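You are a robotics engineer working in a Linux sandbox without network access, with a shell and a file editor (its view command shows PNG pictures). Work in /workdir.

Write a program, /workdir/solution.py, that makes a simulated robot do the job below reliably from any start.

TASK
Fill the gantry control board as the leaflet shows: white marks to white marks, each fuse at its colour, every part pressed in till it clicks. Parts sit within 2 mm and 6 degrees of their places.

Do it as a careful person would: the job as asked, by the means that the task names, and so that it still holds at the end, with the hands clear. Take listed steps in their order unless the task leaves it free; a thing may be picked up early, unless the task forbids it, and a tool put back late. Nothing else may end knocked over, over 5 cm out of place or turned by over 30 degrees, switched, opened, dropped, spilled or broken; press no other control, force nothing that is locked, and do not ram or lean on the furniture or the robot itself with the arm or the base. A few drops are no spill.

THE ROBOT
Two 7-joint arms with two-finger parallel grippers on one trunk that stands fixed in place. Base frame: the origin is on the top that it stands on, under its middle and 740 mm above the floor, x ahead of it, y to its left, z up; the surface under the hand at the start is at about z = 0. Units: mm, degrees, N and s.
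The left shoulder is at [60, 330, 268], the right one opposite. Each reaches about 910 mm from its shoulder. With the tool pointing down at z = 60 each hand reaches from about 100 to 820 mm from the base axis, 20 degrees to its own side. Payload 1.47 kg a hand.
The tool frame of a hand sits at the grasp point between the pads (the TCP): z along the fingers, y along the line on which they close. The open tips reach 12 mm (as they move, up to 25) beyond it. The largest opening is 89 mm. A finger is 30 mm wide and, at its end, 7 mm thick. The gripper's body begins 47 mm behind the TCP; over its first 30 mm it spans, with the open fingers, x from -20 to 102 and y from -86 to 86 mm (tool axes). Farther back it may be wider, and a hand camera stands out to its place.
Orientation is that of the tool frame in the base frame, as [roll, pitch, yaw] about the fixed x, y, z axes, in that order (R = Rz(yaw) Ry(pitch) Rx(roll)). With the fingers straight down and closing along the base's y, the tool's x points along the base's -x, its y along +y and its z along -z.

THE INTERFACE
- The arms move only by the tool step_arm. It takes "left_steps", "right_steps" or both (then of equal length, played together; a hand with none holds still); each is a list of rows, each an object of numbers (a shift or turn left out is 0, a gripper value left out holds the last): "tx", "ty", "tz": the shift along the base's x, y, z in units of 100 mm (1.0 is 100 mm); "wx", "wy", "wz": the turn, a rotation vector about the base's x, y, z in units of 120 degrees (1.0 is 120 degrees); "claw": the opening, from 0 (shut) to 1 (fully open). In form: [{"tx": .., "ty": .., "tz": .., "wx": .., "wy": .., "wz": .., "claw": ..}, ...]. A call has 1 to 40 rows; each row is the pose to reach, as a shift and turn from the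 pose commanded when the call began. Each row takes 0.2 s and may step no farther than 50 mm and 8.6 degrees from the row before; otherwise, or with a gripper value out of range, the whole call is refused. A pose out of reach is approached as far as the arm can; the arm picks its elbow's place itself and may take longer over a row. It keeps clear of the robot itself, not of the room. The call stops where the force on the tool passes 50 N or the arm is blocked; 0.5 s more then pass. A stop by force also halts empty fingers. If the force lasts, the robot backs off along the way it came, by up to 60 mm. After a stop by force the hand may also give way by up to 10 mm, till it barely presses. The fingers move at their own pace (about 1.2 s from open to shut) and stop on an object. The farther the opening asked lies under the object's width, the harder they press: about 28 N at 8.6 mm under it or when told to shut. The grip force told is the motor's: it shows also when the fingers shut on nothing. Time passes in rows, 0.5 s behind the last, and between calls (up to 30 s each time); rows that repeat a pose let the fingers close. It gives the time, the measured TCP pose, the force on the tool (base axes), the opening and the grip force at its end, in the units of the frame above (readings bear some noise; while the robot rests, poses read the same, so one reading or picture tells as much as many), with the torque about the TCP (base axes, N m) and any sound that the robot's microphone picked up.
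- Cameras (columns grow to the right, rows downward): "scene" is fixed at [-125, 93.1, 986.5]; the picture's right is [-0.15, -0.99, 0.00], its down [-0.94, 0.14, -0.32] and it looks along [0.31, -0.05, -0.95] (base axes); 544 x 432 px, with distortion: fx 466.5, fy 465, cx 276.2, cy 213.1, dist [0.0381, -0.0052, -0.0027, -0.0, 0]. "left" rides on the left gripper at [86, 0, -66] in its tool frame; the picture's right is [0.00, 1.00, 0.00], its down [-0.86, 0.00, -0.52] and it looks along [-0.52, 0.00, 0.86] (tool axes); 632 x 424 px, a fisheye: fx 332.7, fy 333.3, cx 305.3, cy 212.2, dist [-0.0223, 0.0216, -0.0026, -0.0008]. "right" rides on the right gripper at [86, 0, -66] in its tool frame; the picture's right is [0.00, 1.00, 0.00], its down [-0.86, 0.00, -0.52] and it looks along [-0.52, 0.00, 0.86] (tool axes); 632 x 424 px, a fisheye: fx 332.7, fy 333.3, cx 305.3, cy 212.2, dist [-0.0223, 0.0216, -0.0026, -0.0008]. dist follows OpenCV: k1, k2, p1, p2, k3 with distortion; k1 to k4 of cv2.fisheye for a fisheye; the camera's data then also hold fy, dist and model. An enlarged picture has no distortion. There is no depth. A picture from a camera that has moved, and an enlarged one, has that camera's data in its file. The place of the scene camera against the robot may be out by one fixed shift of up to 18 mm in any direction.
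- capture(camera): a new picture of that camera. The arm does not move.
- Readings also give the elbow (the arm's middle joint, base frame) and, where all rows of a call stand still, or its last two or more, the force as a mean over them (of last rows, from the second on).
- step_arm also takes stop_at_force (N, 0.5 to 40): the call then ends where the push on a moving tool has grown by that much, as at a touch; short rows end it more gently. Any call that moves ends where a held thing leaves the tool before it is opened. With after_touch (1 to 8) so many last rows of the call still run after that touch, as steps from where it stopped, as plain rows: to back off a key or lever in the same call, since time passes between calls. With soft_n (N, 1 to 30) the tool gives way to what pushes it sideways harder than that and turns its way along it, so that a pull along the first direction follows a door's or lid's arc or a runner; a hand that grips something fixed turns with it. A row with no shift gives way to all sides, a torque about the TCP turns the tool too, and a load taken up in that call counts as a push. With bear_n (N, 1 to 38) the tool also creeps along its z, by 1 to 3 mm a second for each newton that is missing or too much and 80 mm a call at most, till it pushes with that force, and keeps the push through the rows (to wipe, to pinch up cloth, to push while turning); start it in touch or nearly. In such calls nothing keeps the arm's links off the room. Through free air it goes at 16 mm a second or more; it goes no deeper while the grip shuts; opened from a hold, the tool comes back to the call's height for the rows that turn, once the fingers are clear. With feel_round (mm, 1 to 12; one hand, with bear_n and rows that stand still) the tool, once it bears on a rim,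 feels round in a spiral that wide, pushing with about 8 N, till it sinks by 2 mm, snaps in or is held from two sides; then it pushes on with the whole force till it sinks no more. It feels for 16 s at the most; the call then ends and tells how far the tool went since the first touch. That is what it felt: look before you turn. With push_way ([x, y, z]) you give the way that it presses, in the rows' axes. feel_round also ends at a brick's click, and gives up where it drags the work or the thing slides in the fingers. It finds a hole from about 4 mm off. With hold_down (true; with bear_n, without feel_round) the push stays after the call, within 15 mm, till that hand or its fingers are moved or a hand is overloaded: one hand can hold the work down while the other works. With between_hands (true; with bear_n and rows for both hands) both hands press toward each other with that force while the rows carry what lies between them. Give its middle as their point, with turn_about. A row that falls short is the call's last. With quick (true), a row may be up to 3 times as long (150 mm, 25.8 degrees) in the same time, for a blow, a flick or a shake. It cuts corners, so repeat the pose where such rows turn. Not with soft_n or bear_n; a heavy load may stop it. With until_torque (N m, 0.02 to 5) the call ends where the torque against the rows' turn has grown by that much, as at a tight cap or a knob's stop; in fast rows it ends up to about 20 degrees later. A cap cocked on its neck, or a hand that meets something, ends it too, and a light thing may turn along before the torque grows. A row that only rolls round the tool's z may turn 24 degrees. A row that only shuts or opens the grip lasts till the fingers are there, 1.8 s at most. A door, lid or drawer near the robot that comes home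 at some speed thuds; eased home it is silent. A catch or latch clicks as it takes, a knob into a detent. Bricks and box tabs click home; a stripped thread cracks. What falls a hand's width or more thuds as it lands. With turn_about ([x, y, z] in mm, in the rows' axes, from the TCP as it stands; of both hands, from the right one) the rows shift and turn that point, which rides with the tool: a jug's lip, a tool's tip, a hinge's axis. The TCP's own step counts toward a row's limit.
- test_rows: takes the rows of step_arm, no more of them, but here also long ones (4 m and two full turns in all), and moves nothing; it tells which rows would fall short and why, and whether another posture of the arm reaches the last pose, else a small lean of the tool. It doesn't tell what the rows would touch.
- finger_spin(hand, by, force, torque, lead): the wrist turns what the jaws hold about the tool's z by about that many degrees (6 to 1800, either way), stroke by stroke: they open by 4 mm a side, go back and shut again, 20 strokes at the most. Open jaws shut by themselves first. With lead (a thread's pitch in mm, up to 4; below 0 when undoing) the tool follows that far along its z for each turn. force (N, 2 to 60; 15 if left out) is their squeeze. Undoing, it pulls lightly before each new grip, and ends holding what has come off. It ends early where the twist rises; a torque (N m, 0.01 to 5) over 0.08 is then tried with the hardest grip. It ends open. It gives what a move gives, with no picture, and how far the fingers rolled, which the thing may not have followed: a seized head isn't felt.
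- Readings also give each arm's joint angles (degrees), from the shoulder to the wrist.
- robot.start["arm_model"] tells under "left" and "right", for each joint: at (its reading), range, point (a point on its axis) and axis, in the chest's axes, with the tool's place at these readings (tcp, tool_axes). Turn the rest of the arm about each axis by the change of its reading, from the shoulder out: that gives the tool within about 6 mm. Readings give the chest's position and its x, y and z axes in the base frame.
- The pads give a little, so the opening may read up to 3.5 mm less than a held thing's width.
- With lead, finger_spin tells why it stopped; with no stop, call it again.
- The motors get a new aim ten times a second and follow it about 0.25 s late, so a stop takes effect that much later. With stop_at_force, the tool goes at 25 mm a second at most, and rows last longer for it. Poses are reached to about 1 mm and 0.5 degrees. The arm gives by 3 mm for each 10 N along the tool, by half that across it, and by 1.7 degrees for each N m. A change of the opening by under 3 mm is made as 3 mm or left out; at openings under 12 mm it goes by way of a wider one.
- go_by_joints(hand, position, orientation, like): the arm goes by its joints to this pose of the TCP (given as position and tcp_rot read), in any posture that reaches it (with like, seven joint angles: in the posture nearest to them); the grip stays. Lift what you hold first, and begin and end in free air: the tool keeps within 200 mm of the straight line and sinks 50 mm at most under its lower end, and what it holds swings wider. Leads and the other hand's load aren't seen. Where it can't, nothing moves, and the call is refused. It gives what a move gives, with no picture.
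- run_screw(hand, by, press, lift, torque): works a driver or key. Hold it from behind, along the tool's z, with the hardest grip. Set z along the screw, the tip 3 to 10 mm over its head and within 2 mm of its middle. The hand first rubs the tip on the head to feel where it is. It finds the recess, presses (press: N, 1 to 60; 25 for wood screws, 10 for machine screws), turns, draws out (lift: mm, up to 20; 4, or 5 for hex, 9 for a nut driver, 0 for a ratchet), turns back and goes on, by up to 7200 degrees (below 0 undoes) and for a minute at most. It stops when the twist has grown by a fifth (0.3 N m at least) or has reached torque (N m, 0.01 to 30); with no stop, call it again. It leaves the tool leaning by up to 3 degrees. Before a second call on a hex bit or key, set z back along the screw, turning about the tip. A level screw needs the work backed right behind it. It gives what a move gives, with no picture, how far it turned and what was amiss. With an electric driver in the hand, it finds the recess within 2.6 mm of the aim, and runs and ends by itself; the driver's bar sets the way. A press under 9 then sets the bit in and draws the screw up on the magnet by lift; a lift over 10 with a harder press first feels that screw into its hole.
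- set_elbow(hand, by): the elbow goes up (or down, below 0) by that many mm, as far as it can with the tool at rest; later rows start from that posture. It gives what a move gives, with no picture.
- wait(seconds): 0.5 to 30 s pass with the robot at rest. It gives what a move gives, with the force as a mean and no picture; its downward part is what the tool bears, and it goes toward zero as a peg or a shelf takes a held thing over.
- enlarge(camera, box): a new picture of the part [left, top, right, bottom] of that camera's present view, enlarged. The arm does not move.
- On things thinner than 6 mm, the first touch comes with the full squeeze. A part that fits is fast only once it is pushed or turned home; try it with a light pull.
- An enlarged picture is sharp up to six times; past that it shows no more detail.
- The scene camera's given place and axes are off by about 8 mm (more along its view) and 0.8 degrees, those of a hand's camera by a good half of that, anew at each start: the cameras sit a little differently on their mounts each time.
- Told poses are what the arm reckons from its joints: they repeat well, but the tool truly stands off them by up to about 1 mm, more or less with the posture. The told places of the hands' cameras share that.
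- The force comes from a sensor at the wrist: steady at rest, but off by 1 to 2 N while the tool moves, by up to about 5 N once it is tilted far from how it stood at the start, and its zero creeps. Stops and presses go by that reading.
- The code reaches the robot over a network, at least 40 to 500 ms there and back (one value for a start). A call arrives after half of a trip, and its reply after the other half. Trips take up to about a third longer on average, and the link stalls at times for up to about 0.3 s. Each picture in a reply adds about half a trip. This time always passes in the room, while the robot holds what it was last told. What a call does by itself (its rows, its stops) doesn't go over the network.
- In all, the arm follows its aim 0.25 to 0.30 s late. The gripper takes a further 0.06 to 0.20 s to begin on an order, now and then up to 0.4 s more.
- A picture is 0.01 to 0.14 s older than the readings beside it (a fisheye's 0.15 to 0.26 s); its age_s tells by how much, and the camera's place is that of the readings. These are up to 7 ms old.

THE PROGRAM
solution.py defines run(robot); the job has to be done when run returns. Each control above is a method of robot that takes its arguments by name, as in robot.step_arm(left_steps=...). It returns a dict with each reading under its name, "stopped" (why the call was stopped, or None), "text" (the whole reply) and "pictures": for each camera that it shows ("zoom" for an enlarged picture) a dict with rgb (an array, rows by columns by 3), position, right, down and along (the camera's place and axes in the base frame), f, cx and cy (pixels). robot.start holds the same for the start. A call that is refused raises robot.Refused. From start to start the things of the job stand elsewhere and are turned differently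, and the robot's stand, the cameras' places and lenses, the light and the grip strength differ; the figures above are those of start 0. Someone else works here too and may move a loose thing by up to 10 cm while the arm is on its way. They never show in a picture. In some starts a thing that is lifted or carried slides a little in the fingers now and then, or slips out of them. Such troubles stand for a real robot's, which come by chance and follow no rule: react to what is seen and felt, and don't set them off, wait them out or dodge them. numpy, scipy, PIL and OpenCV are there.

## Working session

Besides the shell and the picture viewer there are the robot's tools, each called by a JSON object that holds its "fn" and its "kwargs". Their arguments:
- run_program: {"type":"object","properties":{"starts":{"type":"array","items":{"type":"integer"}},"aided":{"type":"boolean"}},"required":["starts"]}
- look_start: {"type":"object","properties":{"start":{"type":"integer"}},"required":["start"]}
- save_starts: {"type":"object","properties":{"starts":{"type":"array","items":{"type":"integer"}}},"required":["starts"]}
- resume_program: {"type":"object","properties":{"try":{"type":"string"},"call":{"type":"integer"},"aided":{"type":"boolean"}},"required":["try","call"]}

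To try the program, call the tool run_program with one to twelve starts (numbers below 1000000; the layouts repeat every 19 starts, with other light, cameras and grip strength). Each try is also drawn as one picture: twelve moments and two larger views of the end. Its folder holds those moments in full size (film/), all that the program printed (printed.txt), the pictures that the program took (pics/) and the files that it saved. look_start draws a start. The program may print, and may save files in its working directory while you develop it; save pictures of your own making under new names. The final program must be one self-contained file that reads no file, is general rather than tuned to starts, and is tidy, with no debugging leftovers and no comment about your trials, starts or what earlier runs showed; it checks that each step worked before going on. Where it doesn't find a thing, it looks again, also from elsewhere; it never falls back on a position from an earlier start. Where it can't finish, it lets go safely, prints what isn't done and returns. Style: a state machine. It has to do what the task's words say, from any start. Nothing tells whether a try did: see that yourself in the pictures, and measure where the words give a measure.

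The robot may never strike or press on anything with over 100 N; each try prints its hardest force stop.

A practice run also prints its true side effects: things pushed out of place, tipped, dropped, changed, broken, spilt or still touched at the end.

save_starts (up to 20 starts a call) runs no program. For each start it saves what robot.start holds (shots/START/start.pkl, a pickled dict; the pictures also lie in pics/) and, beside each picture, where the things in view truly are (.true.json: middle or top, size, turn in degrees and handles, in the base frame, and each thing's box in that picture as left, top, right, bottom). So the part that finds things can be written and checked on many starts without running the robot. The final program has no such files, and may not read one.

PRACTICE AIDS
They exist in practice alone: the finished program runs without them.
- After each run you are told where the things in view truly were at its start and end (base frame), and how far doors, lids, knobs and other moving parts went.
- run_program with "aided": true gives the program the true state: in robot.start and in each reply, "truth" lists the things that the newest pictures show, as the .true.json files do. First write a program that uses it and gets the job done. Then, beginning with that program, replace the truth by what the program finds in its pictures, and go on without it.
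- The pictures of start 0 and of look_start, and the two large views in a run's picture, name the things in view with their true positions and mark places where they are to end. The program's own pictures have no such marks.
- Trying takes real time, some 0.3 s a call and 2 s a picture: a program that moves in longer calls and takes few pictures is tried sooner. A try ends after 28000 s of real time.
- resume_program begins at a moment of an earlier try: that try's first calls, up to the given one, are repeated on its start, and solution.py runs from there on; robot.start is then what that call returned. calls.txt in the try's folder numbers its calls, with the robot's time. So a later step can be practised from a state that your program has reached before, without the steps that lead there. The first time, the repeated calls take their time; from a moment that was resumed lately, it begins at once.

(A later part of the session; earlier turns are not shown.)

```bash
cd /workdir; cat src/g_bench.py src/i_scout.py
```

```text
# ------------------------------------------------ the table and the way over it

@dataclass(eq=False)
class Part:
    kind: Kind
    pose: np.ndarray
    worth: float = 1.0
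    support: float = 1.0

    @property
    def middle(self):
        return apply(self.pose, self.kind.shape.middle)

    @property
    def boxes(self):
        return posed(self.pose, self.kind.shape.boxes)


@dataclass
class Bench:
    """What is known to be on the table."""
    board: np.ndarray = None
    leaflet: np.ndarray = None
    holder: np.ndarray = None
    loose: list = field(default_factory=list)
    doubtful: list = field(default_factory=list)
    seated: dict = field(default_factory=dict)

    def tall_things(self):
        leaflet = block((380, 900), about(2000), (0, 270)) if self.leaflet is None else posed(self.leaflet, LEAFLET_BOXES)
        return np.vstack([MAST, leaflet] + ([] if self.board is None else [posed(shift(*self.board[:3, 3]), SURROUNDINGS)]))

    def furniture(self):
        """The boxes of the table, the board and the holder."""
        return np.vstack([TABLE] + [posed(pose, own) for pose, own in ((self.board, BOARD_BOXES), (self.holder, HOLDER.boxes))
                                    if pose is not None])

    def floor(self, point):
        """The height of what a thing at this point would lie on."""
        boxes = self.furniture()
        local = ((point - boxes[:, :3])[:, None] @ boxes[:, 6:].reshape(-1, 3, 3))[:, 0]
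        return (boxes[:, 2] + boxes[:, 5])[(np.abs(local) < boxes[:, 3:6])[:, :2].all(1)].max(initial=0.0)

    def off_board(self, point):
        """How far a point lies beside the board."""
        return norm(np.maximum(np.abs(apply(inverse(self.board), point)) - BOARD.high, 0)[:2])

    def grounded(self, part):
        """The part with its lowest point on the floor, if it seems to be near it."""
        hull = apply(part.pose, part.kind.shape.hull)
        lowest = hull[hull[:, 2].argmin()]
        above = min((lowest[2] - floor for floor in (0.0, self.floor(lowest), self.floor(part.middle))), key=abs)
        return replace(part, pose=moved(part.pose, -above * Z)) if abs(above) < 3.5 else part

    def obstacles(self, but=None):
        """The boxes of all that is known, the table's first."""
        parts = [part.boxes for part in (*self.loose, *self.seated.values()) if part is not but]
        return np.vstack([self.furniture(), self.tall_things(), *parts])


def gaps_to(boxes, obstacles, far):
    """The gap between a set of boxes and each obstacle, or far where it is larger."""
    near = (point_gaps(boxes[:, :3], obstacles) - np.linalg.norm(boxes[:, 3:6], axis=1)[:, None]) < far
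    gaps = np.full(len(obstacles), float(far))
    if near.any():
        gaps[near.any(0)] = np.minimum(box_gaps(boxes[near.any(1)], obstacles[near.any(0)]).min(0), far)
    return gaps


def least_gap(boxes, obstacles, far=60.0):
    return gaps_to(boxes, obstacles, far).min()


def ball_gap(first, first_radii, second, second_radii):
    return (np.linalg.norm(first[:, None] - second, axis=2) - first_radii[:, None] - second_radii).min()


def hand_boxes(opening):
    return np.vstack([finger_boxes(opening, opening), palm_boxes(opening)])


OPEN_HAND = hand_boxes(FULL_OPENING)


class Mover:
    """Plans and makes the arms' moves through free air."""

    # An idle arm waits turned a little or far outward, whichever leaves the other one room.
    PARKED = np.array([[-20.0, -30, 0, 130, 0, 80, 0], [-90.0, 0, 0, 103, 0, 90, 0]])
    READY = np.array([30.0, -25, 0, 120, 0, 85, 0])
    AIR = 12.0
    CRUISING_HEIGHT = 60.0

    def __init__(self, rig, bench):
        self.rig, self.bench = rig, bench
        self.held = {hand: None for hand in HANDS}
        self.postures = {}

    def body(self, hand):
        """The boxes of a hand and of what it holds, in the tool's frame."""
        boxes = hand_boxes(self.rig.opening(hand))
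        return boxes if self.held[hand] is None else np.vstack([boxes, self.held[hand].boxes])

    def arm_room(self, hand, joints):
        """How far the links of an arm stay from the table and the tall things on it."""
        arm = self.rig.arms[hand]
        things = np.vstack([self.bench.tall_things(), block((-300, 900), about(2000), (-100, 35))])
        moving = arm.ball_links >= 3
        return (point_gaps(arm.balls(joints)[moving], things).min(1) - arm.radii[moving]).min()

    def own_room(self, hand, joints, body):
        """How far a hand and its forearm stay from that arm's foot and upper arm."""
        arm = self.rig.arms[hand]
        balls, inner, outer = arm.balls(joints), arm.ball_links <= 2, arm.ball_links >= 5
        return min(ball_gap(balls[inner], arm.radii[inner], balls[outer], arm.radii[outer]),
                   (point_gaps(balls[inner], posed(arm.pose(joints), body)).min(1) - arm.radii[inner]).min())

    def room_between(self, hand, joints, body, other_joints, other_body):
        """How far the links of each arm stay from the other arm and its hand."""
        arm, other = self.rig.arms[hand], self.rig.arms[OTHER[hand]]
        balls, other_balls = arm.balls(joints), other.balls(other_joints)
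        return min(ball_gap(balls, arm.radii, other_balls, other.radii),
                   (point_gaps(balls, posed(other.pose(other_joints), other_body)).min(1) - arm.radii).min(),
                   (point_gaps(other_balls, posed(arm.pose(joints), body)).min(1) - other.radii).min())

    def posture(self, hand, pose, body):
        """Joint angles for a pose while the other arm is parked, and a cost for how near
        they come to the joints' limits and the arms to each other; or None."""
        arm, key = self.rig.arms[hand], (hand, *(pose[:3, 3] // 20), *(10 * pose[:3, :3]).round().ravel())
        if key not in self.postures:
            self.postures[key] = arm.solve(pose)
        joints = None if self.postures[key] is None else arm.solve(pose, self.postures[key])
        if joints is None or self.arm_room(hand, joints) < self.AIR / 2:
            return None
        own = self.own_room(hand, joints, body)
        between = max(self.room_between(hand, joints, body, parked, OPEN_HAND) for parked in self.PARKED)
        if own < -10 or between < 2:
            return None
        spare = np.minimum(joints - arm.limits[:, 0], arm.limits[:, 1] - joints)
        cramped = np.maximum(0, 1 - spare / (30, 15, 30, 12, 30, 20, 35))
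        tight = np.maximum(0, [(20 - own) / 10, (25 - between) / 10, min(25 - joints[5], 40) / 20])
        return joints, 3 * cramped @ cramped + tight @ tight

    def way_test(self, hand, start, end):
        """A test of whether the arm can swing between two postures on its way from start to end. It has to
        keep off what is known, and above what else may lie about but for a steep way up and down."""
        arm, other = self.rig.arms[hand], OTHER[hand]
        body, other_body = self.body(hand), self.body(other)
        obstacles = np.vstack([self.bench.obstacles(), posed(self.rig.tool(other), other_body)])
        ends = [posed(arm.pose(joints), body) for joints in (start, end)]

        def room(joints):
            return np.r_[gaps_to(posed(arm.pose(joints), body), obstacles, self.AIR + 2),
                         self.arm_room(hand, joints), self.own_room(hand, joints, body),
                         self.room_between(hand, joints, body, self.rig.joints(other), other_body)]

        def high_enough(joints):
            boxes = posed(arm.pose(joints), body)
            allowed = [box_gaps(at, TABLE)[:, 0] - 10 + 1.2 * np.linalg.norm((boxes - at)[:, :2], axis=1) for at in ends]
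            return (box_gaps(boxes, TABLE)[:, 0] > np.minimum(np.minimum(*allowed), self.CRUISING_HEIGHT)).all()

        def is_free(first, second):
            count = int(np.abs((second - first) * (1, 1, 1, 1, 0.6, 0.6, 0.3)).max() / 2) + 3
            samples = np.linspace(first, second, count)[1:]
            return all((room(joints) > needed).all() and high_enough(joints) for k in (3, 1, 2, 0) for joints in samples[k::4])

        needed = np.minimum(np.minimum(room(start), room(end)) - 1, self.AIR)
        needed[-2:] -= 5
        return is_free

    def stops_near(self, hand, pose, joints):
        """Poses, with their joint angles, that may lead into or out of a pose: above it, behind it and toward the open."""
        arm = self.rig.arms[hand]
        slant = Z + unit((arm.pose(self.READY) - pose)[:3, 3] * (1, 1, 0))
        poses = [moved(pose, way) for way in (50 * Z, 130 * Z, -60 * pose[:3, 2], 40 * slant, 100 * slant)]
        return [stop for stop in ((pose, arm.solve(pose, joints)) for pose in poses) if stop[1] is not None]

    def route(self, hand, pose, joints):
        """The quickest chain of stops, each a pose with its joint angles, that leads to a pose in free air."""
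        arm, start = self.rig.arms[hand], (self.rig.aim[hand], self.rig.joints(hand))
        ready = [np.r_[first, self.READY[1:6], last] for first in (self.READY[0], -30) for last in (start[1][6], joints[6])]
        stops = [start, *self.stops_near(hand, *start), *((arm.pose(at), at) for at in ready),
                 *self.stops_near(hand, pose, joints), (pose, joints)]
        angles = np.array([stop[1] for stop in stops])
        seconds = 1 + np.abs(angles[:, None] - angles).max(2) / 40
        test = self.way_test(hand, start[1], joints)
        is_free = lru_cache(None)(lambda a, b: test(angles[a], angles[b]))
        while True:
            before, chain = dijkstra(seconds, indices=0, return_predecessors=True)[1], [len(stops) - 1]
            while chain[0] > 0:
                chain.insert(0, before[chain[0]])
            if chain[0] < 0:
                raise Trouble(f'the {hand} hand has no free way to {pose[:3, 3].round()}')
            blocked = next((leg for leg in zip(chain, chain[1:]) if not is_free(*leg)), None)
            if blocked is None:
                return [stops[i] for i in chain[1:]]
            seconds[blocked] = np.inf

    def swing(self, hand, pose, joints):
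        """Go one leg by the joints; in halves where it bends far or is refused, and a short piece then straight."""
        arm, now = self.rig.arms[hand], self.rig.joints(hand)
        path = np.array([arm.pose(at)[:3, 3] for at in np.linspace(now, joints, 13)])
        chord = np.linspace(path[0], path[-1], 13)
        if np.linalg.norm(path - chord, axis=1).max() < 150 and path[:, 2].min() > chord[:, 2].min() - 30:
            try:
                return self.rig.swing(hand, pose, joints)
            except Refusal:
                if np.abs(joints - now).max() < 20:
                    if not self.rig.reaches(hand, pose):
                        raise
                    return self.rig.glide(hand, pose)
        self.swing(hand, arm.pose((now + joints) / 2), (now + joints) / 2)
        return self.swing(hand, pose, joints)

    def travel(self, hand, pose, joints):
        """Take a hand to a pose while the other arm stays where it is."""
        for stop in self.route(hand, pose, joints):
            self.swing(hand, *stop)

    def park(self, hand, joints=PARKED[0]):
        now = self.rig.joints(hand)
        joints = np.r_[joints[:6], np.clip(now[6], -60, 60)]
        if np.abs(now - joints).max() > 8:
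            self.travel(hand, self.rig.arms[hand].pose(joints), joints)

    def go(self, hand, pose, joints):
        """Park the other arm out of the way, and take a hand to a pose."""
        other, body = OTHER[hand], self.body(hand)
        parked = max(self.PARKED, key=lambda parked: min(self.room_between(hand, joints, body, parked, OPEN_HAND), 50)
                     - abs(parked[0] - self.rig.joints(other)[0]) / 20)
        if not works(self.park, other, parked):
            self.park(hand)
            self.park(other, parked)
        self.travel(hand, pose, joints)

    def sight_is_free(self, hand, joints, eye, target):
        line = np.linspace(target, eye, 16)[1:-2]
        arms = [(self.rig.arms[hand], joints), (self.rig.arms[OTHER[hand]], self.PARKED[0])]
        things = MAST if self.bench.leaflet is None else self.bench.tall_things()
        return (point_gaps(line, things).min() > 5
                and all(ball_gap(line, np.zeros(len(line)), arm.balls(at), arm.radii) > 10 for arm, at in arms))

    def face(self, hand, target, distance, slants=(0, 15, 30), bearings=range(0, 360, 60), rolls=range(0, 360, 45)):
        """Turn a hand's camera on a point from a distance. It looks down at one of the
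        slants, from one of the bearings; a roll is the heading of the picture's rows."""
        body, now, obstacles = self.body(hand), self.rig.joints(hand), self.bench.obstacles()
        options = []
        for slant in slants:
            if len(options) > 2 and min(option[0] for option in options) < slant / 10:
                break
            for bearing, roll in itertools.product(bearings if slant else (0,), rolls):
                eye = target + distance * unit(Z + np.tan(np.radians(slant)) * level(bearing))
                pose = axes(level(roll), target - eye, eye) @ turn(X, 6) @ inverse(CAMERA_IN_TOOL)
                posture = least_gap(posed(pose, body), obstacles) > self.AIR and self.posture(hand, pose, body)
                if posture and self.own_room(hand, posture[0], body) > 25:
                    joints, strain = posture
                    hidden = not self.sight_is_free(hand, joints, eye, target)
                    options.append((strain + np.abs(joints - now).max() / 200 + slant / 10 + 5 * hidden, pose, joints))
        for _, pose, joints in sorted(options, key=lambda option: option[0])[:3]:
            if works(self.go, hand, pose, joints):
                return
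        raise Trouble(f'the {hand} camera cannot be turned on {target.round()}')


# ------------------------------------------------------------ looking round

class Scout:
    """Takes the cameras round the table and keeps the bench up to date."""

    TILES = [(hand, np.array([x, y, 0.0])) for hand, ys in (('left', (425, 210)), ('right', (-5, -220)))
             for y, way in zip(ys, (1, -1)) for x in (130, 340, 530)[::way]]

    def __init__(self, mover):
        self.mover, self.rig, self.bench = mover, mover.rig, mover.bench
        self.mistaken, self.tours = [], 0

    def look(self, hand, point, radius, but=None):
        """A view that knows what stands in its way."""
        view = self.rig.look(hand, point, radius)
        if self.bench.leaflet is not None:
            view.blockers.append((CARD, self.bench.leaflet @ CARD_IN_LEAFLET))
        view.blockers += [(part.kind.shape, part.pose) for socket, part in self.bench.seated.items() if socket is not but]
        return view

    def tour(self):
        """Views of the whole table: from straight above at first, from a new side each later time."""
        slants, bearings = ((0, 15, 30), range(0, 360, 60)) if not self.tours else (
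            (22, 10), [110 * self.tours + a for a in (-40, 0, 40)])
        self.tours += 1
        views = []
        for hand, spot in self.TILES:
            if works(self.mover.face, hand, spot, 430, slants, bearings, range(0, 360, 90)):
                views.append((hand, self.look(hand, spot, 165)))
        return views

    def calibrate_cameras(self):
        """Find how each camera sits on its hand, by looking at the board from all sides."""
        middle, views = apply(self.bench.board, BOARD.middle), []
        for hand in HANDS[::-1]:
            body, stations = self.mover.body(hand), []
            for bearing in range(0, 360, 72):
                pose = axes(level(bearing), -Z, np.r_[min(middle[0], 235), middle[1], 175] + 20 * level(bearing))
                posture = self.mover.posture(hand, pose, body)
                if posture and posture[1] < 3 and least_gap(posed(pose, body), self.bench.obstacles()) > Mover.AIR:
                    stations.append((pose, posture[0]))
            way = np.sign(self.rig.joints(hand)[6]) or 1
            for pose, joints in sorted(stations, key=lambda station: -way * station[1][6]):
                if works(self.mover.go, hand, pose, joints):
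                    views.append((hand, self.look(hand, middle, 135)))
        self.bench.board, self.rig.correction = calibrate(views, self.bench.board)

    def survey(self):
        """Find the board, the leaflet, the holder and the loose parts."""
        tour, errors = self.tour(), dict(self.rig.correction)
        views = [view for _, view in tour]
        if self.bench.leaflet is None:
            self.bench.board = find_flat(views, COARSE_BOARD)
            if self.bench.board is None:
                raise Trouble('the board is not in sight')
            self.bench.board[2, 3] = 0.0
            self.calibrate_cameras()
            for hand, view in tour:
                view.camera = view.camera @ inverse(errors[hand]) @ self.rig.correction[hand]
        leaflet = find_leaflet(views)
        if leaflet is None and self.bench.leaflet is None:
            raise Trouble('the leaflet is not in sight')
        if leaflet is not None:
            self.bench.leaflet = leaflet
            for view in views:
                view.blockers.append((CARD, leaflet @ CARD_IN_LEAFLET))
        self.bench.holder = find_flat(views, HOLDER)
        self.take_stock(views)

    def chance(self, part):
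        """How far a sighting is to be believed: less on the crowded board, beyond
        the own bench, and where nothing was found before."""
        misleading = self.bench.off_board(part.middle) == 0 or not -370 < part.middle[1] - self.bench.board[1, 3] < 320
        wrong = sum(part.kind is other.kind and norm((part.middle - other.middle)[:2]) < 12 for other in self.mistaken)
        return 0.6 ** (misleading + wrong)

    def take_stock(self, views, near=None):
        """Add the parts that these views show to what is known. Weak sightings, those beyond the
        number still missing and mere spots in the colour of a missing part are kept as doubtful."""
        missing = [socket.kind for socket in SOCKETS if socket not in self.bench.seated]
        seen = [part for view in views for part in find_parts(view, [kind for kind in KINDS if kind in missing], self.bench)]
        known, self.bench.loose, self.bench.doubtful = self.bench.loose, [], []
        for part in seen + known:
            part.worth *= self.chance(part) if part in seen else 0.5 if self.should_show(views, part) else 1.0
        for part in distinct(seen + known):
            if part.kind in missing and (part.worth > LEAST_WORTH or part in known):
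                missing.remove(part.kind)
                self.bench.loose.append(part)
            elif part in seen:
                self.bench.doubtful.append(part)
        for kind in KINDS:
            self.bench.doubtful += self.guesses(views, kind, near) if kind in missing else []

    def guesses(self, views, kind, near):
        """Where a part might lie that has the look of none at rest; the nearer to a point, the likelier."""
        guesses = []
        others = [*self.bench.seated.values(), *self.bench.loose, *(part for part in self.bench.doubtful if part.kind is kind)]
        for spot, strength in (found for view in views for found in spots_of(view, kind, others)):
            guess = Part(kind, about_middle(kind.shape, np.eye(4), np.r_[spot[:2], self.bench.floor(spot) + 0.4 * kind.shape.span]))
            nearness = 1.0 if near is None else np.exp(-norm((spot - near)[:2]) / 100)
            guesses.append(replace(guess, worth=LEAST_WORTH * min(2 * strength, 1.0) * nearness * self.chance(guess) ** 2))
        return [guess for guess in distinct(guesses)[:3] if guess.worth > 0.01]

    @staticmethod
    def should_show(views, part):
        return any(view.shows(apply(part.pose, part.kind.shape.hull), 25).all() for view in views)

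    @staticmethod
    def nearer_hand(point):
        return 'left' if point[1] > 20 else 'right'

    def search_near(self, point):
        """Look over the table round a point."""
        hand = self.nearer_hand(point)
        self.mover.face(hand, point, 380)
        self.take_stock([self.look(hand, point, 150)], point)

    def inspect(self, part):
        """Measure a part from two sides. Gives None where it is not there."""
        hand, middle = self.nearer_hand(part.middle), part.middle
        self.mover.face(hand, middle, 215, (20, 10, 35))
        views = [self.look(hand, middle, 42)]
        first = heading(views[0].eye - middle)
        if works(self.mover.face, hand, middle, 215, (30, 42), [first + a for a in (180, 135, -135, 90, -90)]):
            views.append(self.look(hand, middle, 42))
        return measure(views, part.kind, middle, self.bench)

    def confirmed(self, part, careful):
        """A sighting made sure of and entered as a loose part. Where nothing
        is there, the table round it is searched instead and None is given."""
        plain = not careful and part.worth > 0.45 and part.kind.rests[0] is Z and lean(part.pose[:3, 2]) < 10
        seen, trusted = part if plain else self.inspect(part), part in self.bench.loose
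        (self.bench.loose if trusted else self.bench.doubtful).remove(part)
        if seen:
            self.bench.loose.append(self.bench.grounded(seen))
            return self.bench.loose[-1]
        self.mistaken.append(part)
        if trusted:
            self.search_near(part.middle)
        return None
```

```bash
cd /workdir; cat src/j_grasp.py; cat dev/spy.py; cat dev/go.sh dev/tr.sh
```

```text
# ------------------------------------------------------------------ grasps

STANDOFF = 26.0
LEAST_CONTACT, LEAST_SEATING_CONTACT = 11.0, 30.0
MOST_SEATING_LEAN = 27.0
# The room round a part as a grasp is tried: how much wider than the part the fingers
# open, how far they stay from other things, and what that costs.
ROOMS = ((13.0, 3.0, 0.0), (9.0, 2.0, 0.7), (6.0, 0.8, 2.0))


@dataclass(eq=False)
class Grasp:
    """A hold with the tool's pose and the held face's points, both in the part's frame."""
    hold: Hold
    tool: np.ndarray
    face: np.ndarray
    cost: float
    opening: float = 0.0

    def contact(self):
        """The area on which a pad bears."""
        x, _, z = apply(inverse(self.tool), self.face).T
        beyond = np.maximum(np.c_[np.abs(x) - PAD_HALF_WIDTH, z - tip_reach(self.hold.width)] + 3, 0)
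        return self.hold.area * (np.linalg.norm(beyond, axis=1) < 3).mean()

    def squared(self, kind):
        """The grasp with the pads flat on the held faces and those midway between them."""
        on_sleeve = kind.round and not self.hold.spare
        across = unit(self.tool[:3, 1] * ((1, 1, 0) if on_sleeve else np.eye(3)[self.hold.axis]))
        position = self.tool[:3, 3] + across * (across @ (self.hold.middle - self.tool[:3, 3]))
        along = unit(np.cross(self.tool[:3, 0], across))
        face = apply(turn(Z, heading(across) - 90), self.hold.points) if on_sleeve else self.face
        return replace(self, tool=axes(np.cross(across, along), along, position), face=face)

    def boxes(self, opening=None):
        """The room that the hand takes as it opens and shuts, in the tool's frame."""
        opening = opening or self.opening
        return np.vstack([finger_boxes(self.hold.width, opening), palm_boxes(opening)])


def approaches(kind, way, tilts, slides):
    """Grasps with the fingers pointing about this way (in the part's frame) and their
    tips just level with the held faces; the plainest first."""
    grasps = []
    for hold in kind.holds:
        rolls = (0,) if not kind.round else range(0, 180, 15) if abs(way[2]) > 0.9 else (heading(way),)
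        for roll, side, tilt in itertools.product(rolls, (1, -1), tilts):
            across, face = side * turn(Z, roll)[:3, hold.axis], apply(turn(Z, roll), hold.points)
            along = apply(turn(across, tilt), unit(way - (way @ across) * across))
            if along @ way > 0.55:
                tool = axes(np.cross(across, along), along, hold.middle)
                side_reach, _, top = apply(inverse(tool), face).min(0) / 0.92
                cost = (np.degrees(np.arccos(min(along @ way, 1))) / 22) ** 2 + 1.5 * hold.spare
                grasps += [Grasp(hold, tool @ shift(slide, 0, top - tip_reach(hold.width)), face, cost + abs(slide) / 15)
                           for slide in slides if abs(slide) + side_reach < PAD_HALF_WIDTH - 2]
    return sorted(grasps, key=lambda grasp: grasp.cost)


def sunk(kind, grasp, opening, obstacles, clearance):
    """An approach taken as deep as the obstacles (in the part's frame) let it go, or None."""
    hand, fingers = grasp.boxes(opening), finger_boxes(grasp.hold.width + 1, opening)

    def free(depth):
        tool = grasp.tool @ shift(z=depth)
        return (least_gap(posed(tool, hand), obstacles, 5) > clearance
                and (kind.round or box_gaps(posed(tool, fingers), kind.shape.boxes).min() > 0.4))

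    extent = np.ptp(apply(inverse(grasp.tool), grasp.face)[:, 2]) / 0.92
    depth = wanted = deepest = min(kind.grip_depth, extent + (4 if kind.round else 2))
    if not free(wanted):
        depth = 2.0
        if not free(depth):
            return None
        for _ in range(5):
            middle = (depth + deepest) / 2
            depth, deepest = (middle, deepest) if free(middle) else (depth, middle)
    grasp = Grasp(grasp.hold, grasp.tool @ shift(z=depth), grasp.face, grasp.cost, opening)
    if grasp.contact() < LEAST_CONTACT:
        return None
    grasp.cost += 30 / grasp.contact() + 4 * (1 - depth / wanted) ** 2
    return grasp


def widened(boxes, margin):
    """The boxes, grown sideways but not upward."""
    boxes = boxes.copy()
    boxes[:, 3:6] += margin * np.sqrt(np.maximum(1 - boxes[:, 12:15] ** 2, 0))
    return boxes


@dataclass(eq=False)
class Move:
    """A hand's pose with the joint angles for it, and the cost of the way that it belongs to."""
    cost: float
    hand: str
    pose: np.ndarray
    joints: np.ndarray
    grasp: Grasp = None


def cheapest(moves):
    return min((move for move in moves if move), key=lambda move: move.cost, default=None)


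class Planner:
    """Chooses how a part gets from where it lies into its socket."""

    PASSING, SETTING_DOWN = 2.5, 9.0

    def __init__(self, mover):
        self.mover, self.rig, self.bench = mover, mover.rig, mover.bench
        self.barred = []

    def bar(self, move, within=5.0):
        """Keep off a move that turned out not to work, and off those within some mm of it."""
        self.barred.append((move, within))

    def move(self, hand, pose, grasp=None):
        """The move to a pose while the other arm is parked, or None."""
        if any(hand == move.hand and (np.array(gap(pose, move.pose)) < (within, 9)).all() for move, within in self.barred):
            return None
        posture = self.mover.posture(hand, pose, hand_boxes(grasp.opening if grasp else 0))
        stretch = max(0, norm((pose[:3, 3] - self.rig.arms[hand].foot)[:2]) - 420) / 400
        return posture and Move(posture[1] + stretch, hand, pose, posture[0], grasp)

    def seating(self, hand, grasp, socket, obstacles):
        """The move that seats a part which is held like this, or None."""
        tilt, moves = lean(-grasp.tool[:3, 2]), []
        if tilt > MOST_SEATING_LEAN or grasp.hold.spare or grasp.contact() < LEAST_SEATING_CONTACT:
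            return None
        for half_turn in socket.kind.turns:
            pose = self.bench.board @ socket.seat @ turn(Z, half_turn) @ grasp.tool
            if least_gap(posed(pose, grasp.boxes(grasp.hold.width + 7)), obstacles, 5) > 0.3:
                moves.append(self.move(hand, pose, grasp))
        move = cheapest(moves)
        if move:
            stripe_hidden = socket.kind.round * (np.degrees(np.arccos(np.clip(-grasp.tool[1, 0], -1, 1))) / 35) ** 2
            move.cost += (tilt / 15) ** 2 + (45 / grasp.contact()) ** 2 + stripe_hidden
        return move

    def takings(self, giver, given, socket, obstacles):
        """The grasps with which the other hand could take a part over and seat it; the best first."""
        kind, grasps = socket.kind, []
        giving = np.vstack([posed(given.tool @ shift(z=-back), given.boxes(given.hold.width + 9)) for back in (0, STANDOFF)])
        for grasp in approaches(kind, -Z, (0, -12, 12), (0, -6, 6)):
            if grasps and grasp.cost > min(found.cost for found in grasps) + 0.5:
                break
            grasp = not grasp.hold.spare and sunk(kind, grasp, grasp.hold.width + 11, giving, 2.5)
            if grasp and least_gap(posed(grasp.tool @ shift(z=-STANDOFF), grasp.boxes()), giving, 9) > 6:
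                seating = self.seating(OTHER[giver], grasp, socket, obstacles)
                if seating:
                    grasp.cost += seating.cost
                    grasps.append(grasp)
        return sorted(grasps, key=lambda grasp: grasp.cost)

    def onward_cost(self, hand, grasp, socket, obstacles):
        """What it takes to get a part that is held like this into its socket; with no socket, out of the way."""
        if not socket:
            return self.SETTING_DOWN
        seating = self.seating(hand, grasp, socket, obstacles)
        if seating:
            return min(seating.cost, self.SETTING_DOWN)
        takings = lean(-grasp.tool[:3, 2]) > 40 and self.takings(hand, grasp, socket, obstacles)
        return min(self.PASSING + takings[0].cost, self.SETTING_DOWN) if takings else self.SETTING_DOWN

    def picking(self, part, socket):
        """The best move to take a loose part, or None."""
        obstacles, best = self.bench.obstacles(part), None
        near = obstacles[point_gaps(part.middle[None], obstacles)[0] < 200]
        around = [posed(inverse(part.pose), widened(near, margin)) for _, margin, _ in ROOMS]
        least_onward = self.SETTING_DOWN if not socket else self.PASSING + 0.5 if lean(part.pose[:3, 2]) > 75 else 0.0
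        for approach in approaches(part.kind, -part.pose[2, :3], (0, -12, 12, -24, 24, -36, 36, -48, 48),
                                   (0, -6, 6, -12, 12, -17.5, 17.5, -22, 22)):
            if best and approach.cost + least_onward > best.cost - 0.5:
                break
            grasps = []
            for (wider, _, cost), boxes in zip(ROOMS, around):
                if not grasps or grasps[-1].cost > approach.cost + cost + 1.5:
                    grasp = sunk(part.kind, approach, approach.hold.width + wider, boxes, 0.4)
                    if grasp:
                        grasp.cost += cost
                        grasps.append(grasp)
            grasp = cheapest(grasps)
            for hand in HANDS if grasp else ():
                move = self.move(hand, part.pose @ grasp.tool, grasp)
                if move and not (best and move.cost + grasp.cost + least_onward > best.cost):
                    move.cost += grasp.cost + self.onward_cost(hand, grasp, socket, obstacles)
                    best = cheapest([best, move])
        return best

    def meeting(self, giver, given, taken):
        """The giver's and the taker's moves for passing a part from one grasp to the other, or None."""
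        taker, obstacles, options = OTHER[giver], self.bench.obstacles(), []
        inward, to_giver = {hand: -SIDE[hand] * Y for hand in HANDS}, inverse(taken.tool) @ given.tool
        for tilt, swivel, roll in itertools.product(range(0, 91, 15), (0, -25, 25), range(0, 360, 15)):
            taking = turn(Z, swivel) @ turn(np.cross(inward[taker], Z), tilt) @ axes(level(roll), -Z)
            ways = {taker: taking[:3, 2], giver: (taking @ to_giver)[:3, 2]}
            if ways[giver][2] < 0.2 and (tilt or not swivel):
                options.append((sum(norm(ways[hand] - unit(inward[hand] - Z + 0.2 * X)) ** 2 for hand in HANDS), taking))
        places = [np.array([x, y, z]) for x, z in ((290, 105), (290, 150), (260, 210)) for y in (0, -60, -120)]
        risks = [place[2] / 100 + abs(place[1]) / 150 + max(0, 1.5 - self.bench.off_board(place) / 40) for place in places]
        best = None
        for count, (cost, taking) in enumerate(sorted(options, key=lambda option: option[0])):
            for risk, place in sorted(zip(risks, places), key=lambda option: option[0]):
                if best and (2 * cost + risk > best[0] - 0.5 or count > 40):
                    break
                poses = {taker: placed(taking, place), giver: placed(taking, place) @ to_giver}
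                bodies = {taker: taken.boxes(), giver: given.boxes(given.hold.width + 9)}
                if all(least_gap(posed(poses[hand], bodies[hand]), obstacles) > Mover.AIR + 3 for hand in HANDS):
                    moves = [self.move(giver, poses[giver], given), self.move(taker, poses[taker], taken)]
                    if all(moves) and self.mover.room_between(
                            giver, moves[0].joints, bodies[giver], moves[1].joints, bodies[taker]) > Mover.AIR:
                        total = 2 * cost + risk + sum(move.cost for move in moves)
                        best = min(best or (np.inf,), (total, *moves), key=lambda option: option[0])
        return best and best[1:]

    def setting_down(self, hand, kind, grasp):
        """The move that lays a held part on a free spot of the table, or None."""
        obstacles, rests, moves = self.bench.obstacles(), [], []
        ups = [unit(-grasp.tool[:3, 2] * (1, 1, 0) + 1e-6 * X)] if kind.round else [X, -X, Y, -Y, Z, -Z]
        for up in ups + [-grasp.tool[:3, 2]]:
            tilt, bottom = lean(-(tipped(up) @ grasp.tool)[:3, 2]), (kind.shape.hull @ up).min()
            hand_low = box_gaps(posed(shift(z=300) @ tipped(up) @ grasp.tool, grasp.boxes()), TABLE).min() - 300
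            steady = kind.round or any(abs(up @ rest) > 0.99 for rest in kind.rests)
            rests.append(((tilt / 25) ** 2 + max(0, bottom - hand_low) + 3 * (not steady), shift(z=-min(bottom, hand_low)) @ tipped(up)))
        rest = min(rests, key=lambda option: option[0])[1]
        spots = np.array([(x, y, 40.0) for x in range(170, 460, 20) for y in range(-240, 420, 20)])
        room = point_gaps(spots * (1, 1, 0), obstacles[1:]).min(1)
        from_foot = np.min([np.linalg.norm(spots - arm.foot, axis=1) for arm in self.rig.arms.values()], axis=0)
        cost = ((np.maximum(0, 70 - room) / 15) ** 2 + (np.maximum(0, 260 - from_foot) / 50) ** 2
                + np.linalg.norm(spots[:, :2] - (310, 60 * SIDE[hand] + 30), axis=1) / 120)
        for i in np.argsort(cost)[:30:3]:
            for yaw in range(-180, 180, 30):
                pose = shift(*spots[i, :2]) @ turn(Z, yaw) @ rest @ grasp.tool
                move = least_gap(posed(pose, grasp.boxes()), obstacles[1:]) > 8 and self.move(hand, pose, grasp)
                if move:
                    move.cost += cost[i] + abs(yaw) / 120
                    moves.append(move)
            if len(moves) > 12:
                break
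        return cheapest(moves)

    def pressing(self, socket):
        """The move that sets the shut fingertips on a seated part, or None."""
        top = apply(self.bench.board @ socket.seat, (*socket.kind.holds[0].middle[:2], socket.kind.shape.high[2]))
        poses = [axes(level(yaw), -Z, top + tip_reach(0) * Z) for yaw in range(0, 360, 90)]
        obstacles = self.bench.obstacles(self.bench.seated[socket])
        return cheapest(self.move(hand, pose) for hand in HANDS for pose in poses
                        if least_gap(posed(pose, hand_boxes(0)), obstacles) > 2)


# ---- development aids
import pickle, time, os, traceback, re
np.set_printoptions(suppress=True, precision=2, linewidth=170)
LOG = []; MOVES = []; TRACE = open('trace.txt', 'w')
def say(*a): print(*a, file=TRACE, flush=True)
class Spy:
    def __init__(s, robot):
        s.r = robot; s.start = robot.start; s.Refused = robot.Refused; s.last = dict(robot.start); s.tag = None; s.n = 0; s.job = None
    def __getattr__(s, name):
        def f(**k):
            try:
                r = getattr(s.r, name)(**k)
            except s.Refused as e:
                h = k.get('hand', 'left'); say('      REFUSED', name, h, str(e)[:24], 'from', np.array(s.last[h + '_position']), np.round(s.last[h + '_joint angles']), 'to', np.array(k.get('position', 0)), np.round(k.get('like', 0)))
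                MOVES.append(dict(ok=False, k=k, last={a: b for a, b in s.last.items() if a not in ('pictures', 'text', 'truth')})); raise
            if name == 'go_by_joints': MOVES.append(dict(ok=True, k=k, last={a: b for a, b in s.last.items() if a not in ('pictures', 'text', 'truth')}, after=r[k['hand'] + '_joint angles'], took=r['time'] - s.last['time']))
            s.n += 1
            if name != 'test_rows': s.last.update(r)
            elif 'every row is in reach' not in r['text']: say('      test:', r['text'][:260].replace('\n', ' '))
            if name == 'enlarge':
                LOG.append(dict(tag=s.tag, camera=s.job and s.job.rig.camera(k['camera']), n=s.n, hand=k['camera'], picture=r['pictures']['zoom'], truth=r.get('truth'),
                                reading={a: b for a, b in s.last.items() if a not in ('pictures', 'text', 'truth')}))
            extra = {a: b for a, b in k.items() if not a.endswith('_steps')} if name == 'step_arm' else {}
            sound = r.get('heard') or []
            h = 'left' if 'left_steps' in k or k.get('hand') == 'left' else 'right'
            claw = name == 'step_arm' and 'claw' in k[h + '_steps'][0]
            if extra or sound or r.get('stopped') or claw:
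                say(f'      #{s.n} {name} {h} {extra} pos {r.get(h + "_position")} F {r.get(h + "_ft_force")} w {r.get(h + "_gripper_width")} g {r.get(h + "_grip_force")} | {r.get("stopped")} | {sound}')
            return r
        return f
def save_log():
    for l in LOG:
        l['picture'] = dict(l['picture'], rgb=cv2.imencode('.jpg', l['picture']['rgb'], [cv2.IMWRITE_JPEG_QUALITY, 96, cv2.IMWRITE_JPEG_SAMPLING_FACTOR, cv2.IMWRITE_JPEG_SAMPLING_FACTOR_444])[1])
    pickle.dump(LOG, open('log.pkl', 'wb'))
def desc(g): return f'hold{g.hold.axis} w{g.hold.width} +{g.opening-g.hold.width:.0f} z{g.tool[:3,2]} x{g.tool[:3,0]} tip{apply(g.tool,(0,0,tip_reach(g.hold.width)))} A{g.contact():.0f}'
def wrap_method(cls, name, after):
    old = getattr(cls, name)
    def new(self, *a, **k):
        r = old(self, *a, **k); after(self, r, *a, **k); return r
    setattr(cls, name, new)
_followed = followed
def followed(view, part, stiffness, rotations, slack, *more):
    r = _followed(view, part, stiffness, rotations, slack, *more)
    say(f'    followed#{len(LOG)-1} {part.kind.name} worth {r.worth:.2f} sup {r.support:.2f} moved {r.middle - part.middle} turned {untwist(inverse(part.pose) @ r.pose)[3:]}')
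    LOG[-1].setdefault('fits', []).append((part.kind.name, part.pose, r.pose, r.worth)); LOG[-1]['camera'] = view.camera
    return r
_in_fingers = in_fingers
def in_fingers(view, part, tool, play):
    r = _in_fingers(view, part, tool, play)
    say(f'    held#{len(LOG)-1} {part.kind.name} worth {r.worth:.2f} sup {r.support:.2f} moved {(r.middle - part.middle) @ tool[:3,:3]} turned {untwist(inverse(tool) @ r.pose @ inverse(part.pose) @ tool)[3:]}')
    LOG[-1].setdefault('fits', []).append((part.kind.name, part.pose, r.pose, r.worth)); LOG[-1]['camera'] = view.camera
    return r
wrap_method(Planner, 'picking', lambda s, m, p, so: say('    plan', p.middle, m and (m.hand, round(float(m.cost), 1), desc(m.grasp))))
wrap_method(Hands, 'sight_socket', lambda s, g, *a, **k: say('    goal', g[:3, 3], 'from here', untwist(inverse(g) @ s.rig.tool(s.hand)), desc(s.grasp)))
wrap_method(Scout, 'inspect', lambda s, m, p: say('    inspect', p.middle, m and (m.middle, m.pose[2, :3], round(float(m.worth), 2))))
wrap_method(Hands, 'height_seen', lambda s, h, *a: say(f'    height#{len(LOG)-1}', h))
wrap_method(Planner, 'meeting', lambda s, m, h, a, b: say('    meeting', desc(a), '->', desc(b), m and [(x.hand, x.pose[:3, 3], x.pose[:3, 2]) for x in m]))
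def snapshot(job):
    b = job.bench; P = lambda p: (p.kind.name, p.pose, p.worth); h = job.hands
    return dict(board=b.board, leaflet=b.leaflet, holder=b.holder, corr=dict(job.rig.correction), mount=job.rig.mount, loose=[P(p) for p in b.loose], doubtful=[P(p) for p in b.doubtful],
                seated={s.name: P(p) for s, p in b.seated.items()}, aim=dict(job.rig.aim), res=[])
def restore(job, d):
    b = job.bench; P = lambda t: Part(next(k for k in KINDS if k.name == t[0]), t[1], t[2])
    b.board, b.leaflet, b.holder, job.rig.correction, job.rig.mount, job.rig.aim = d['board'], d['leaflet'], d['holder'], d['corr'], d['mount'], d['aim']
    b.loose, b.doubtful = [P(t) for t in d['loose']], [P(t) for t in d['doubtful']]
    b.seated = {s: P(d['seated'][s.name]) for s in SOCKETS if s.name in d['seated']}; job.scout.tours = 1
def freeze(o, memo):
    if id(o) in memo: return memo[id(o)]
    if isinstance(o, Kind): return {'@': 'kind', 'n': o.name}
    if isinstance(o, Socket): return {'@': 'socket', 'n': o.name}
    if isinstance(o, (Part, Grasp, Move, Hold, Effort)):
        memo[id(o)] = d = {'@': type(o).__name__}; d['v'] = {k: freeze(v, memo) for k, v in vars(o).items()}; return d
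    if isinstance(o, dict): return {'@': 'dict', 'v': [(freeze(k, memo), freeze(v, memo)) for k, v in o.items()]}
    if isinstance(o, (list, tuple)): return type(o)(freeze(v, memo) for v in o)
    return o.copy() if isinstance(o, np.ndarray) else o
def thaw(o, memo):
    if isinstance(o, (list, tuple)): return type(o)(thaw(v, memo) for v in o)
    if not isinstance(o, dict): return o
    if id(o) in memo: return memo[id(o)]
    t = o['@']
    if t == 'kind': return next(k for k in KINDS if k.name == o['n'])
    if t == 'socket': return next(k for k in SOCKETS if k.name == o['n'])
    if t == 'dict': return {thaw(k, memo): thaw(v, memo) for k, v in o['v']}
    memo[id(o)] = r = globals()[t](**{k: thaw(v, memo) for k, v in o['v'].items()}); return r
def holders(job): return dict(job=job, bench=job.bench, mover=job.mover, hands=job.hands, scout=job.scout, planner=job.planner, rig=job.rig)
SKIP = ('rig', 'bench', 'mover', 'hands', 'scout', 'planner', 'robot', 'reading', 'arms', 'lenses', 'postures')
def full(job): return freeze({n: {k: v for k, v in vars(o).items() if k not in SKIP and not callable(v)} for n, o in holders(job).items()}, {})
def unfull(job, d):
    for n, attrs in thaw(d, {}).items(): vars(holders(job)[n]).update(attrs)
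SNAPS = {}; STATES = []
def traced(robot, resume=None, only=None, state=None):
    """resume=(run, call) restores the bench at a choose; state=(run, index) restores everything at any state"""
    robot = Spy(robot); t0 = time.time(); old = resume or state
    if old:
        first = f'/workdir/runs/{old[0]}/start.pkl'
        first = pickle.load(open(first if os.path.exists(first) else f'/workdir/shots/{old[0].split("start")[1]}/start.pkl', 'rb'))
        now = {**first, **robot.start, 'pictures': first['pictures']}
        robot.start = first; job = Job(robot); job.rig.reading = dict(now); robot.last = dict(now)
    else:
        job = Job(robot)
    robot.job = job
    pickle.dump({k: v for k, v in robot.start.items()}, open('start.pkl', 'wb'))
    for name in [n for n in vars(Job) if not n.startswith('_') and n != 'run' and callable(getattr(Job, n)) and getattr(Job, n).__code__.co_argcount == 1]:
        def w(f=getattr(job, name), name=name):
            robot.tag = (name, job.socket and job.socket.name)
            if name == 'choose': SNAPS[robot.n] = snapshot(job)
            say(f'[S{len(STATES)} c{robot.n} t={job.rig.reading["time"]:.0f} real={time.time() - t0:.0f}] {name} {job.socket and job.socket.name}')
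            STATES.append(dict(name=name, n=robot.n, time=job.rig.reading['time'], state=full(job), reading={a: b for a, b in job.rig.reading.items() if a not in ('pictures', 'text', 'truth')}))
            try: return f()
            except Trouble as e: say('  TROUBLE', e); raise
            except Exception: say('  BUG', traceback.format_exc()[-900:]); raise
        w.__name__ = name
        setattr(job, name, w)
    if resume:
        d = pickle.load(open(f'/workdir/runs/{resume[0]}/snaps.pkl', 'rb'))[resume[1]]; robot.n = resume[1]
        restore(job, d); job.begin = job.choose; job.done = list(job.bench.seated)
    if state:
        d = pickle.load(open(f'/workdir/runs/{state[0]}/states.pkl', 'rb'))[state[1]]; robot.n = d['n']
        unfull(job, d['state']); job.rig.reading = {**d['reading'], **{k: v for k, v in now.items() if k in d['reading'] and first.get(k) is not v}}; job.begin = getattr(job, d['name'])
    if only is not None: job.agenda = [s for s in SOCKETS if s.name in only]
    try: job.run()
    except Exception: print(traceback.format_exc()[-900:])
    finally:
        save_log(); pickle.dump(SNAPS, open('snaps.pkl', 'wb')); pickle.dump(STATES, open('states.pkl', 'wb')); pickle.dump(MOVES, open('moves.pkl', 'wb'))
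        if SNAPS: pickle.dump(SNAPS[min(SNAPS)], open('bench.pkl', 'wb'))
    print('time', job.rig.reading['time'], 'real', round(time.time() - t0), 'seated', len(job.done))
#!/bin/sh
# go.sh "args of traced": builds solution.py with the tracing wrapper
cd /workdir; (cat dev/spy.py; echo "def run(robot): traced(robot, $1)") > /tmp/x.py; dev/build.sh /tmp/x.py
#!/bin/sh
# tr.sh run: the trace, shortened
sed -e 's/stopped in row [0-9]* ([a-z]* hand): the force on the tool changed by as much as was asked; the commanded pose now lies on the row.s line, as far along as the tool got/TOUCH/; s/ | None | \[\]//; s/ | \[\]//; s/step_arm //; s/np.float64//g; s/array//g; s/stop_at_force/saf/; s/  */ /g; s/\[ /[/g; s/ \]/]/g' /workdir/runs/$1*/trace.txt
```

```bash
cd /workdir; ls dev; cat dev/t_held.py dev/show.py dev/t_state.py; dev/tr.sh 029_start37 | grep -v "{} pos" | grep -n -A32 "locate 15 A" | head -90
```

```text
__pycache__
at.py
ba0.py
build.sh
ed.py
fb.py
fitdims.py
fp.py
go.sh
h.py
kin0.py
lib.py
mont.py
show.py
spy.py
t_bench.py
t_cal.py
t_flat.py
t_follow.py
t_held.py
t_ik.py
t_kin.py
t_m.py
t_miss.py
t_moves.py
t_park.py
t_parts.py
t_parts2.py
t_plan.py
t_r8.py
t_roll.py
t_self.py
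t_self2.py
t_state.py
t_stock.py
t_stripe.py
t_stripe2.py
t_stripe3.py
t_why.py
t_y.py
tab.py
tr.sh
x.sh
x_ref.py
x_round.py
x_scan.py
x_self.py
x_survey.py
"""replay the held views: 'still' against 'turned' hypotheses"""
from show import *
for run in sys.argv[1:]:
    L=load(run); grip=None; last=None
    for i,l in enumerate(L):
        if not l.get('fits') or l['tag'][0] not in('route','insert'):
            if l['tag'][0] in('approach','pass_over','verify'): grip=None
            continue
        n,p0,p1,w=l['fits'][-1]; tool=tool_of(l); v=view_of(l)
        if grip is None: grip=inverse(tool)@p0
        part=Part(kind_of(n),tool@grip); t=time.time(); a=in_fingers(v,part,tool,.8 if l['tag'][0]=='route' else .3); t=time.time()-t
        d=np.r_[(a.middle-part.middle)@tool[:3,:3],untwist(inverse(tool)@a.pose@inverse(part.pose)@tool)[4]]
        if np.abs(d).max()>1 or a.support<.7: print(f'{run[:3]} {i:3} {l["tag"][0]:6} {n[:9]:9} w{a.worth:.2f} s{a.support:.2f} {d.round(1)} {t:.1f}s')
        grip=inverse(tool)@a.pose
from lib import *
def view_of(l): return View(l['picture'],l.get('camera',told_camera(l['picture'])),[(finger_shape(l['reading'][l['hand']+'_gripper_width']),tool_of(l))])
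if __name__=='__main__':
    L=load(sys.argv[1]); I=eval(sys.argv[2]); I=[I] if isinstance(I,int) else list(I); ims=[]
    for i in I:
        l=L[i]; v=view_of(l); im=(255*(v.rgb/255.)**.7).astype('u1')
        for n,p0,p1,w in l.get('fits',[])[-1:] if len(sys.argv)<5 else []: im=draw(v,kind_of(n).shape,p1,im)
        ims.append(im)
    size=int(sys.argv[3]) if len(sys.argv)>3 else 400
    mont(ims,min(len(ims),1600//size),size,'/workdir/viz/a.png',[f'{i} {L[i]["tag"][0]} {L[i]["hand"]}' for i in I])
"""a job restored from a state, on the kinematic stand-in"""
import t_kin
from lib import *
src=open('/workdir/dev/spy.py').read(); exec(src[src.index('def desc('):src.index('def wrap_method')]); exec(src[src.index('def freeze('):src.index('SNAPS = {}')])
def restored(run,i):
    run=glob.glob(f'/workdir/runs/{run}*')[0]; d=pickle.load(open(run+'/states.pkl','rb'))[i]
    r=t_kin.Fake(int(run.split('start')[1])%19); r.start=pickle.load(open(run+'/start.pkl','rb')); job=r.job=Job(r); unfull(job,d['state']); job.rig.reading=dict(d['reading']); job.planner.barred=[]
    for h in HANDS: r.j[h]=job.rig.joints(h); r.p[h]=job.rig.aim[h]; r.w[h]=job.rig.opening(h)
    return job
if __name__=='__main__':
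    for i in (74,165):
        job=restored('028_start22',i); t=time.time(); m=job.planner.picking(job.part,job.socket); print(m and (m.hand,m.cost,desc(m.grasp)),time.time()-t)
224:[S106 c445 t=760 real=918] locate 15 A
225- inspect [325.38 -27.58 2.71] (([326.48, -28.35, 3.88]), ([0.01, 0.68, 0.74]), 0.47)
226-[S107 c452 t=772 real=931] approach 15 A
227- plan [326.48 -28.35 3.88] ('right', 8.1, 'hold0 w19 +6 z[0. -0.11 -0.99] x[0. 0.99 -0.11] tip[0. 11.77 3.82] A39')
228-[S108 c454 t=779 real=938] aim 15 A
229- followed#86 blue fuse worth 0.47 sup 0.61 moved [-0.29 0.12 0.02] turned [-0.07 0.18 0.11]
230-[S109 c456 t=780 real=940] pick 15 A
231- #459 right {'saf': 4.0} pos [331.4, -31.6, 32.8] F [-0.9, 1.7, 0.7] w 25.0 g 0.0
232-[S110 c462 t=789 real=948] route 15 A
233- held#87 blue fuse worth 0.34 sup 0.41 moved [-0.31 0. -0.33] turned [0.03 0.15 -0.03]
234- TROUBLE the blue fuse does not show in the right hand as it should
235-[S111 c464 t=790 real=951] recover 15 A
236-[S112 c465 t=792 real=953] route 15 A
237- held#88 blue fuse worth 0.35 sup 0.42 moved [-0.22 0. -0.21] turned [0.03 0.15 -0.03]
238- TROUBLE the blue fuse does not show in the right hand as it should
239-[S113 c467 t=793 real=956] recover 15 A
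240-[S114 c468 t=795 real=958] route 15 A
241- held#89 blue fuse worth 0.33 sup 0.40 moved [-0.28 0. -0.27] turned [0.03 0.15 -0.03]
242- TROUBLE the blue fuse does not show in the right hand as it should
243-[S115 c470 t=796 real=960] recover 15 A
244-[S116 c471 t=798 real=962] lay_down 15 A
245- #474 right {'saf': 4.0} pos [269.9, -48.1, 34.6] F [-0.4, 0.8, 0.5] w 19.1 g 27.9
246:[S117 c477 t=809 real=974] locate 15 A
247- inspect [269.86 -60.04 7.18] (([269.92, -59.8 , 9.4]), ([0., -0., -1.]), 0.54)
248-[S118 c483 t=817 real=984] approach 15 A
249- plan [269.92 -59.8 9.96] ('right', 6.1, 'hold1 w5.4 +13 z[-0.21 0. 0.98] x[0.98 0. 0.21] tip[0.05 0. 6.25] A118')
250-[S119 c485 t=834 real=1007] aim 15 A
251- followed#92 blue fuse worth 0.54 sup 0.85 moved [-0.39 0.16 -0.07] turned [-0.53 0.47 179.91]
252-[S120 c487 t=835 real=1009] approach 15 A
253- plan [269.52 -59.64 9.89] ('right', 6.1, 'hold1 w5.4 +13 z[0.21 0. 0.98] x[-0.98 0. 0.21] tip[-0.04 0. 6.29] A118')
254-[S121 c489 t=848 real=1030] aim 15 A
255- followed#93 blue fuse worth 0.54 sup 0.86 moved [-0. -0.01 -0.07] turned [-0.01 0.01 0.01]
256-[S122 c491 t=850 real=1032] pick 15 A
257- #494 right {'saf': 4.0} pos [274.7, -59.5, 30.6] F [-0.1, 1.3, 0.7] w 17.9 g 0.1
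258-[S123 c497 t=859 real=1041] route 15 A
259- held#94 blue fuse worth 0.30 sup 0.84 moved [-0.09 0.12 -0.09] turned [0.06 0.01 -0.01]
260- meeting hold1 w5.4 +13 z[0.21 -0. 0.98] x[-0.98 -0. 0.21] tip[-0.28 0.12 6.24] A115 -> hold1 w5.4 +11 z[-0.21 0. -0.98] x[0.98 0. -0.21] tip[0.71 0. 9.85] A56 [('right', ([290.16, -112.54, 105.14]), ([0., 1., -0.])), ('left', ([290., -60., 105.]), ([0., -1., -0.]))]
261-[S124 c499 t=860 real=1043] pass_over 15 A
262- followed#95 blue fuse worth 0.37 sup 0.93 moved [1.47 1.35 -0.07] turned [0.01 -0.96 -0.04]
263- #509 left {'saf': 4.0} pos [291.8, -58.2, 105.7] F [1.7, 4.1, -1.1] w 16.0 g 0.1
264-[S125 c512 t=884 real=1074] route 15 A
265- held#96 blue fuse worth 0.22 sup 0.78 moved [0.06 0.19 -0.04] turned [0.01 -0.06 0.02]
266-[S126 c514 t=886 real=1076] insert 15 A
267- held#97 blue fuse worth 0.25 sup 0.84 moved [0.09 0.15 -0.04] turned [0.01 0. 0.02]
268- goal [301.45 96.99 54.81] from here [-3.85 0.61 -16.04 -0.01 0.12 0.1] hold1 w5.4 +11 z[-0.21 -0. -0.98] x[0.98 0. -0.21] tip[0.77 0.15 9.98] A51
269- held#98 blue fuse worth 0.23 sup 0.77 moved [0.04 0.11 -0.05] turned [0.02 0.01 0.02]
270- goal [301.67 97.04 54.56] from here [-2.44 -0.85 -10.67 -0.04 0.18 0.05] hold1 w5.4 +11 z[-0.21 -0. -0.98] x[0.98 0. -0.21] tip[0.72 0.11 9.94] A52
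271- #525 left {'bear_n': 28, 'push_way': [-0.0, -0.0, -1.0], 'feel_round': 3} pos [302.4, 96.7, 52.5] F [-1.1, 1.2, 0.9] w 5.1 g 27.1 | stopped in row 3 (left hand): it sank and bears again, or is held from two sides; the commanded pose is now the measured one | snap
272-[S127 c525 t=911 real=1107] release 15 A
273-[S128 c528 t=915 real=1110] verify 15 A
274- height#99 0.03843662121697511
275-[S129 c530 t=916 real=1112] choose 15 A
276-[S130 c530 t=916 real=1112] locate 10 A
277- inspect [216.3 9.97 2.63] (([216.43, 9.46, 2.69]), ([-0., 1., -0.]), 0.64)
278-[S131 c537 t=926 real=1122] approach 10 A
```

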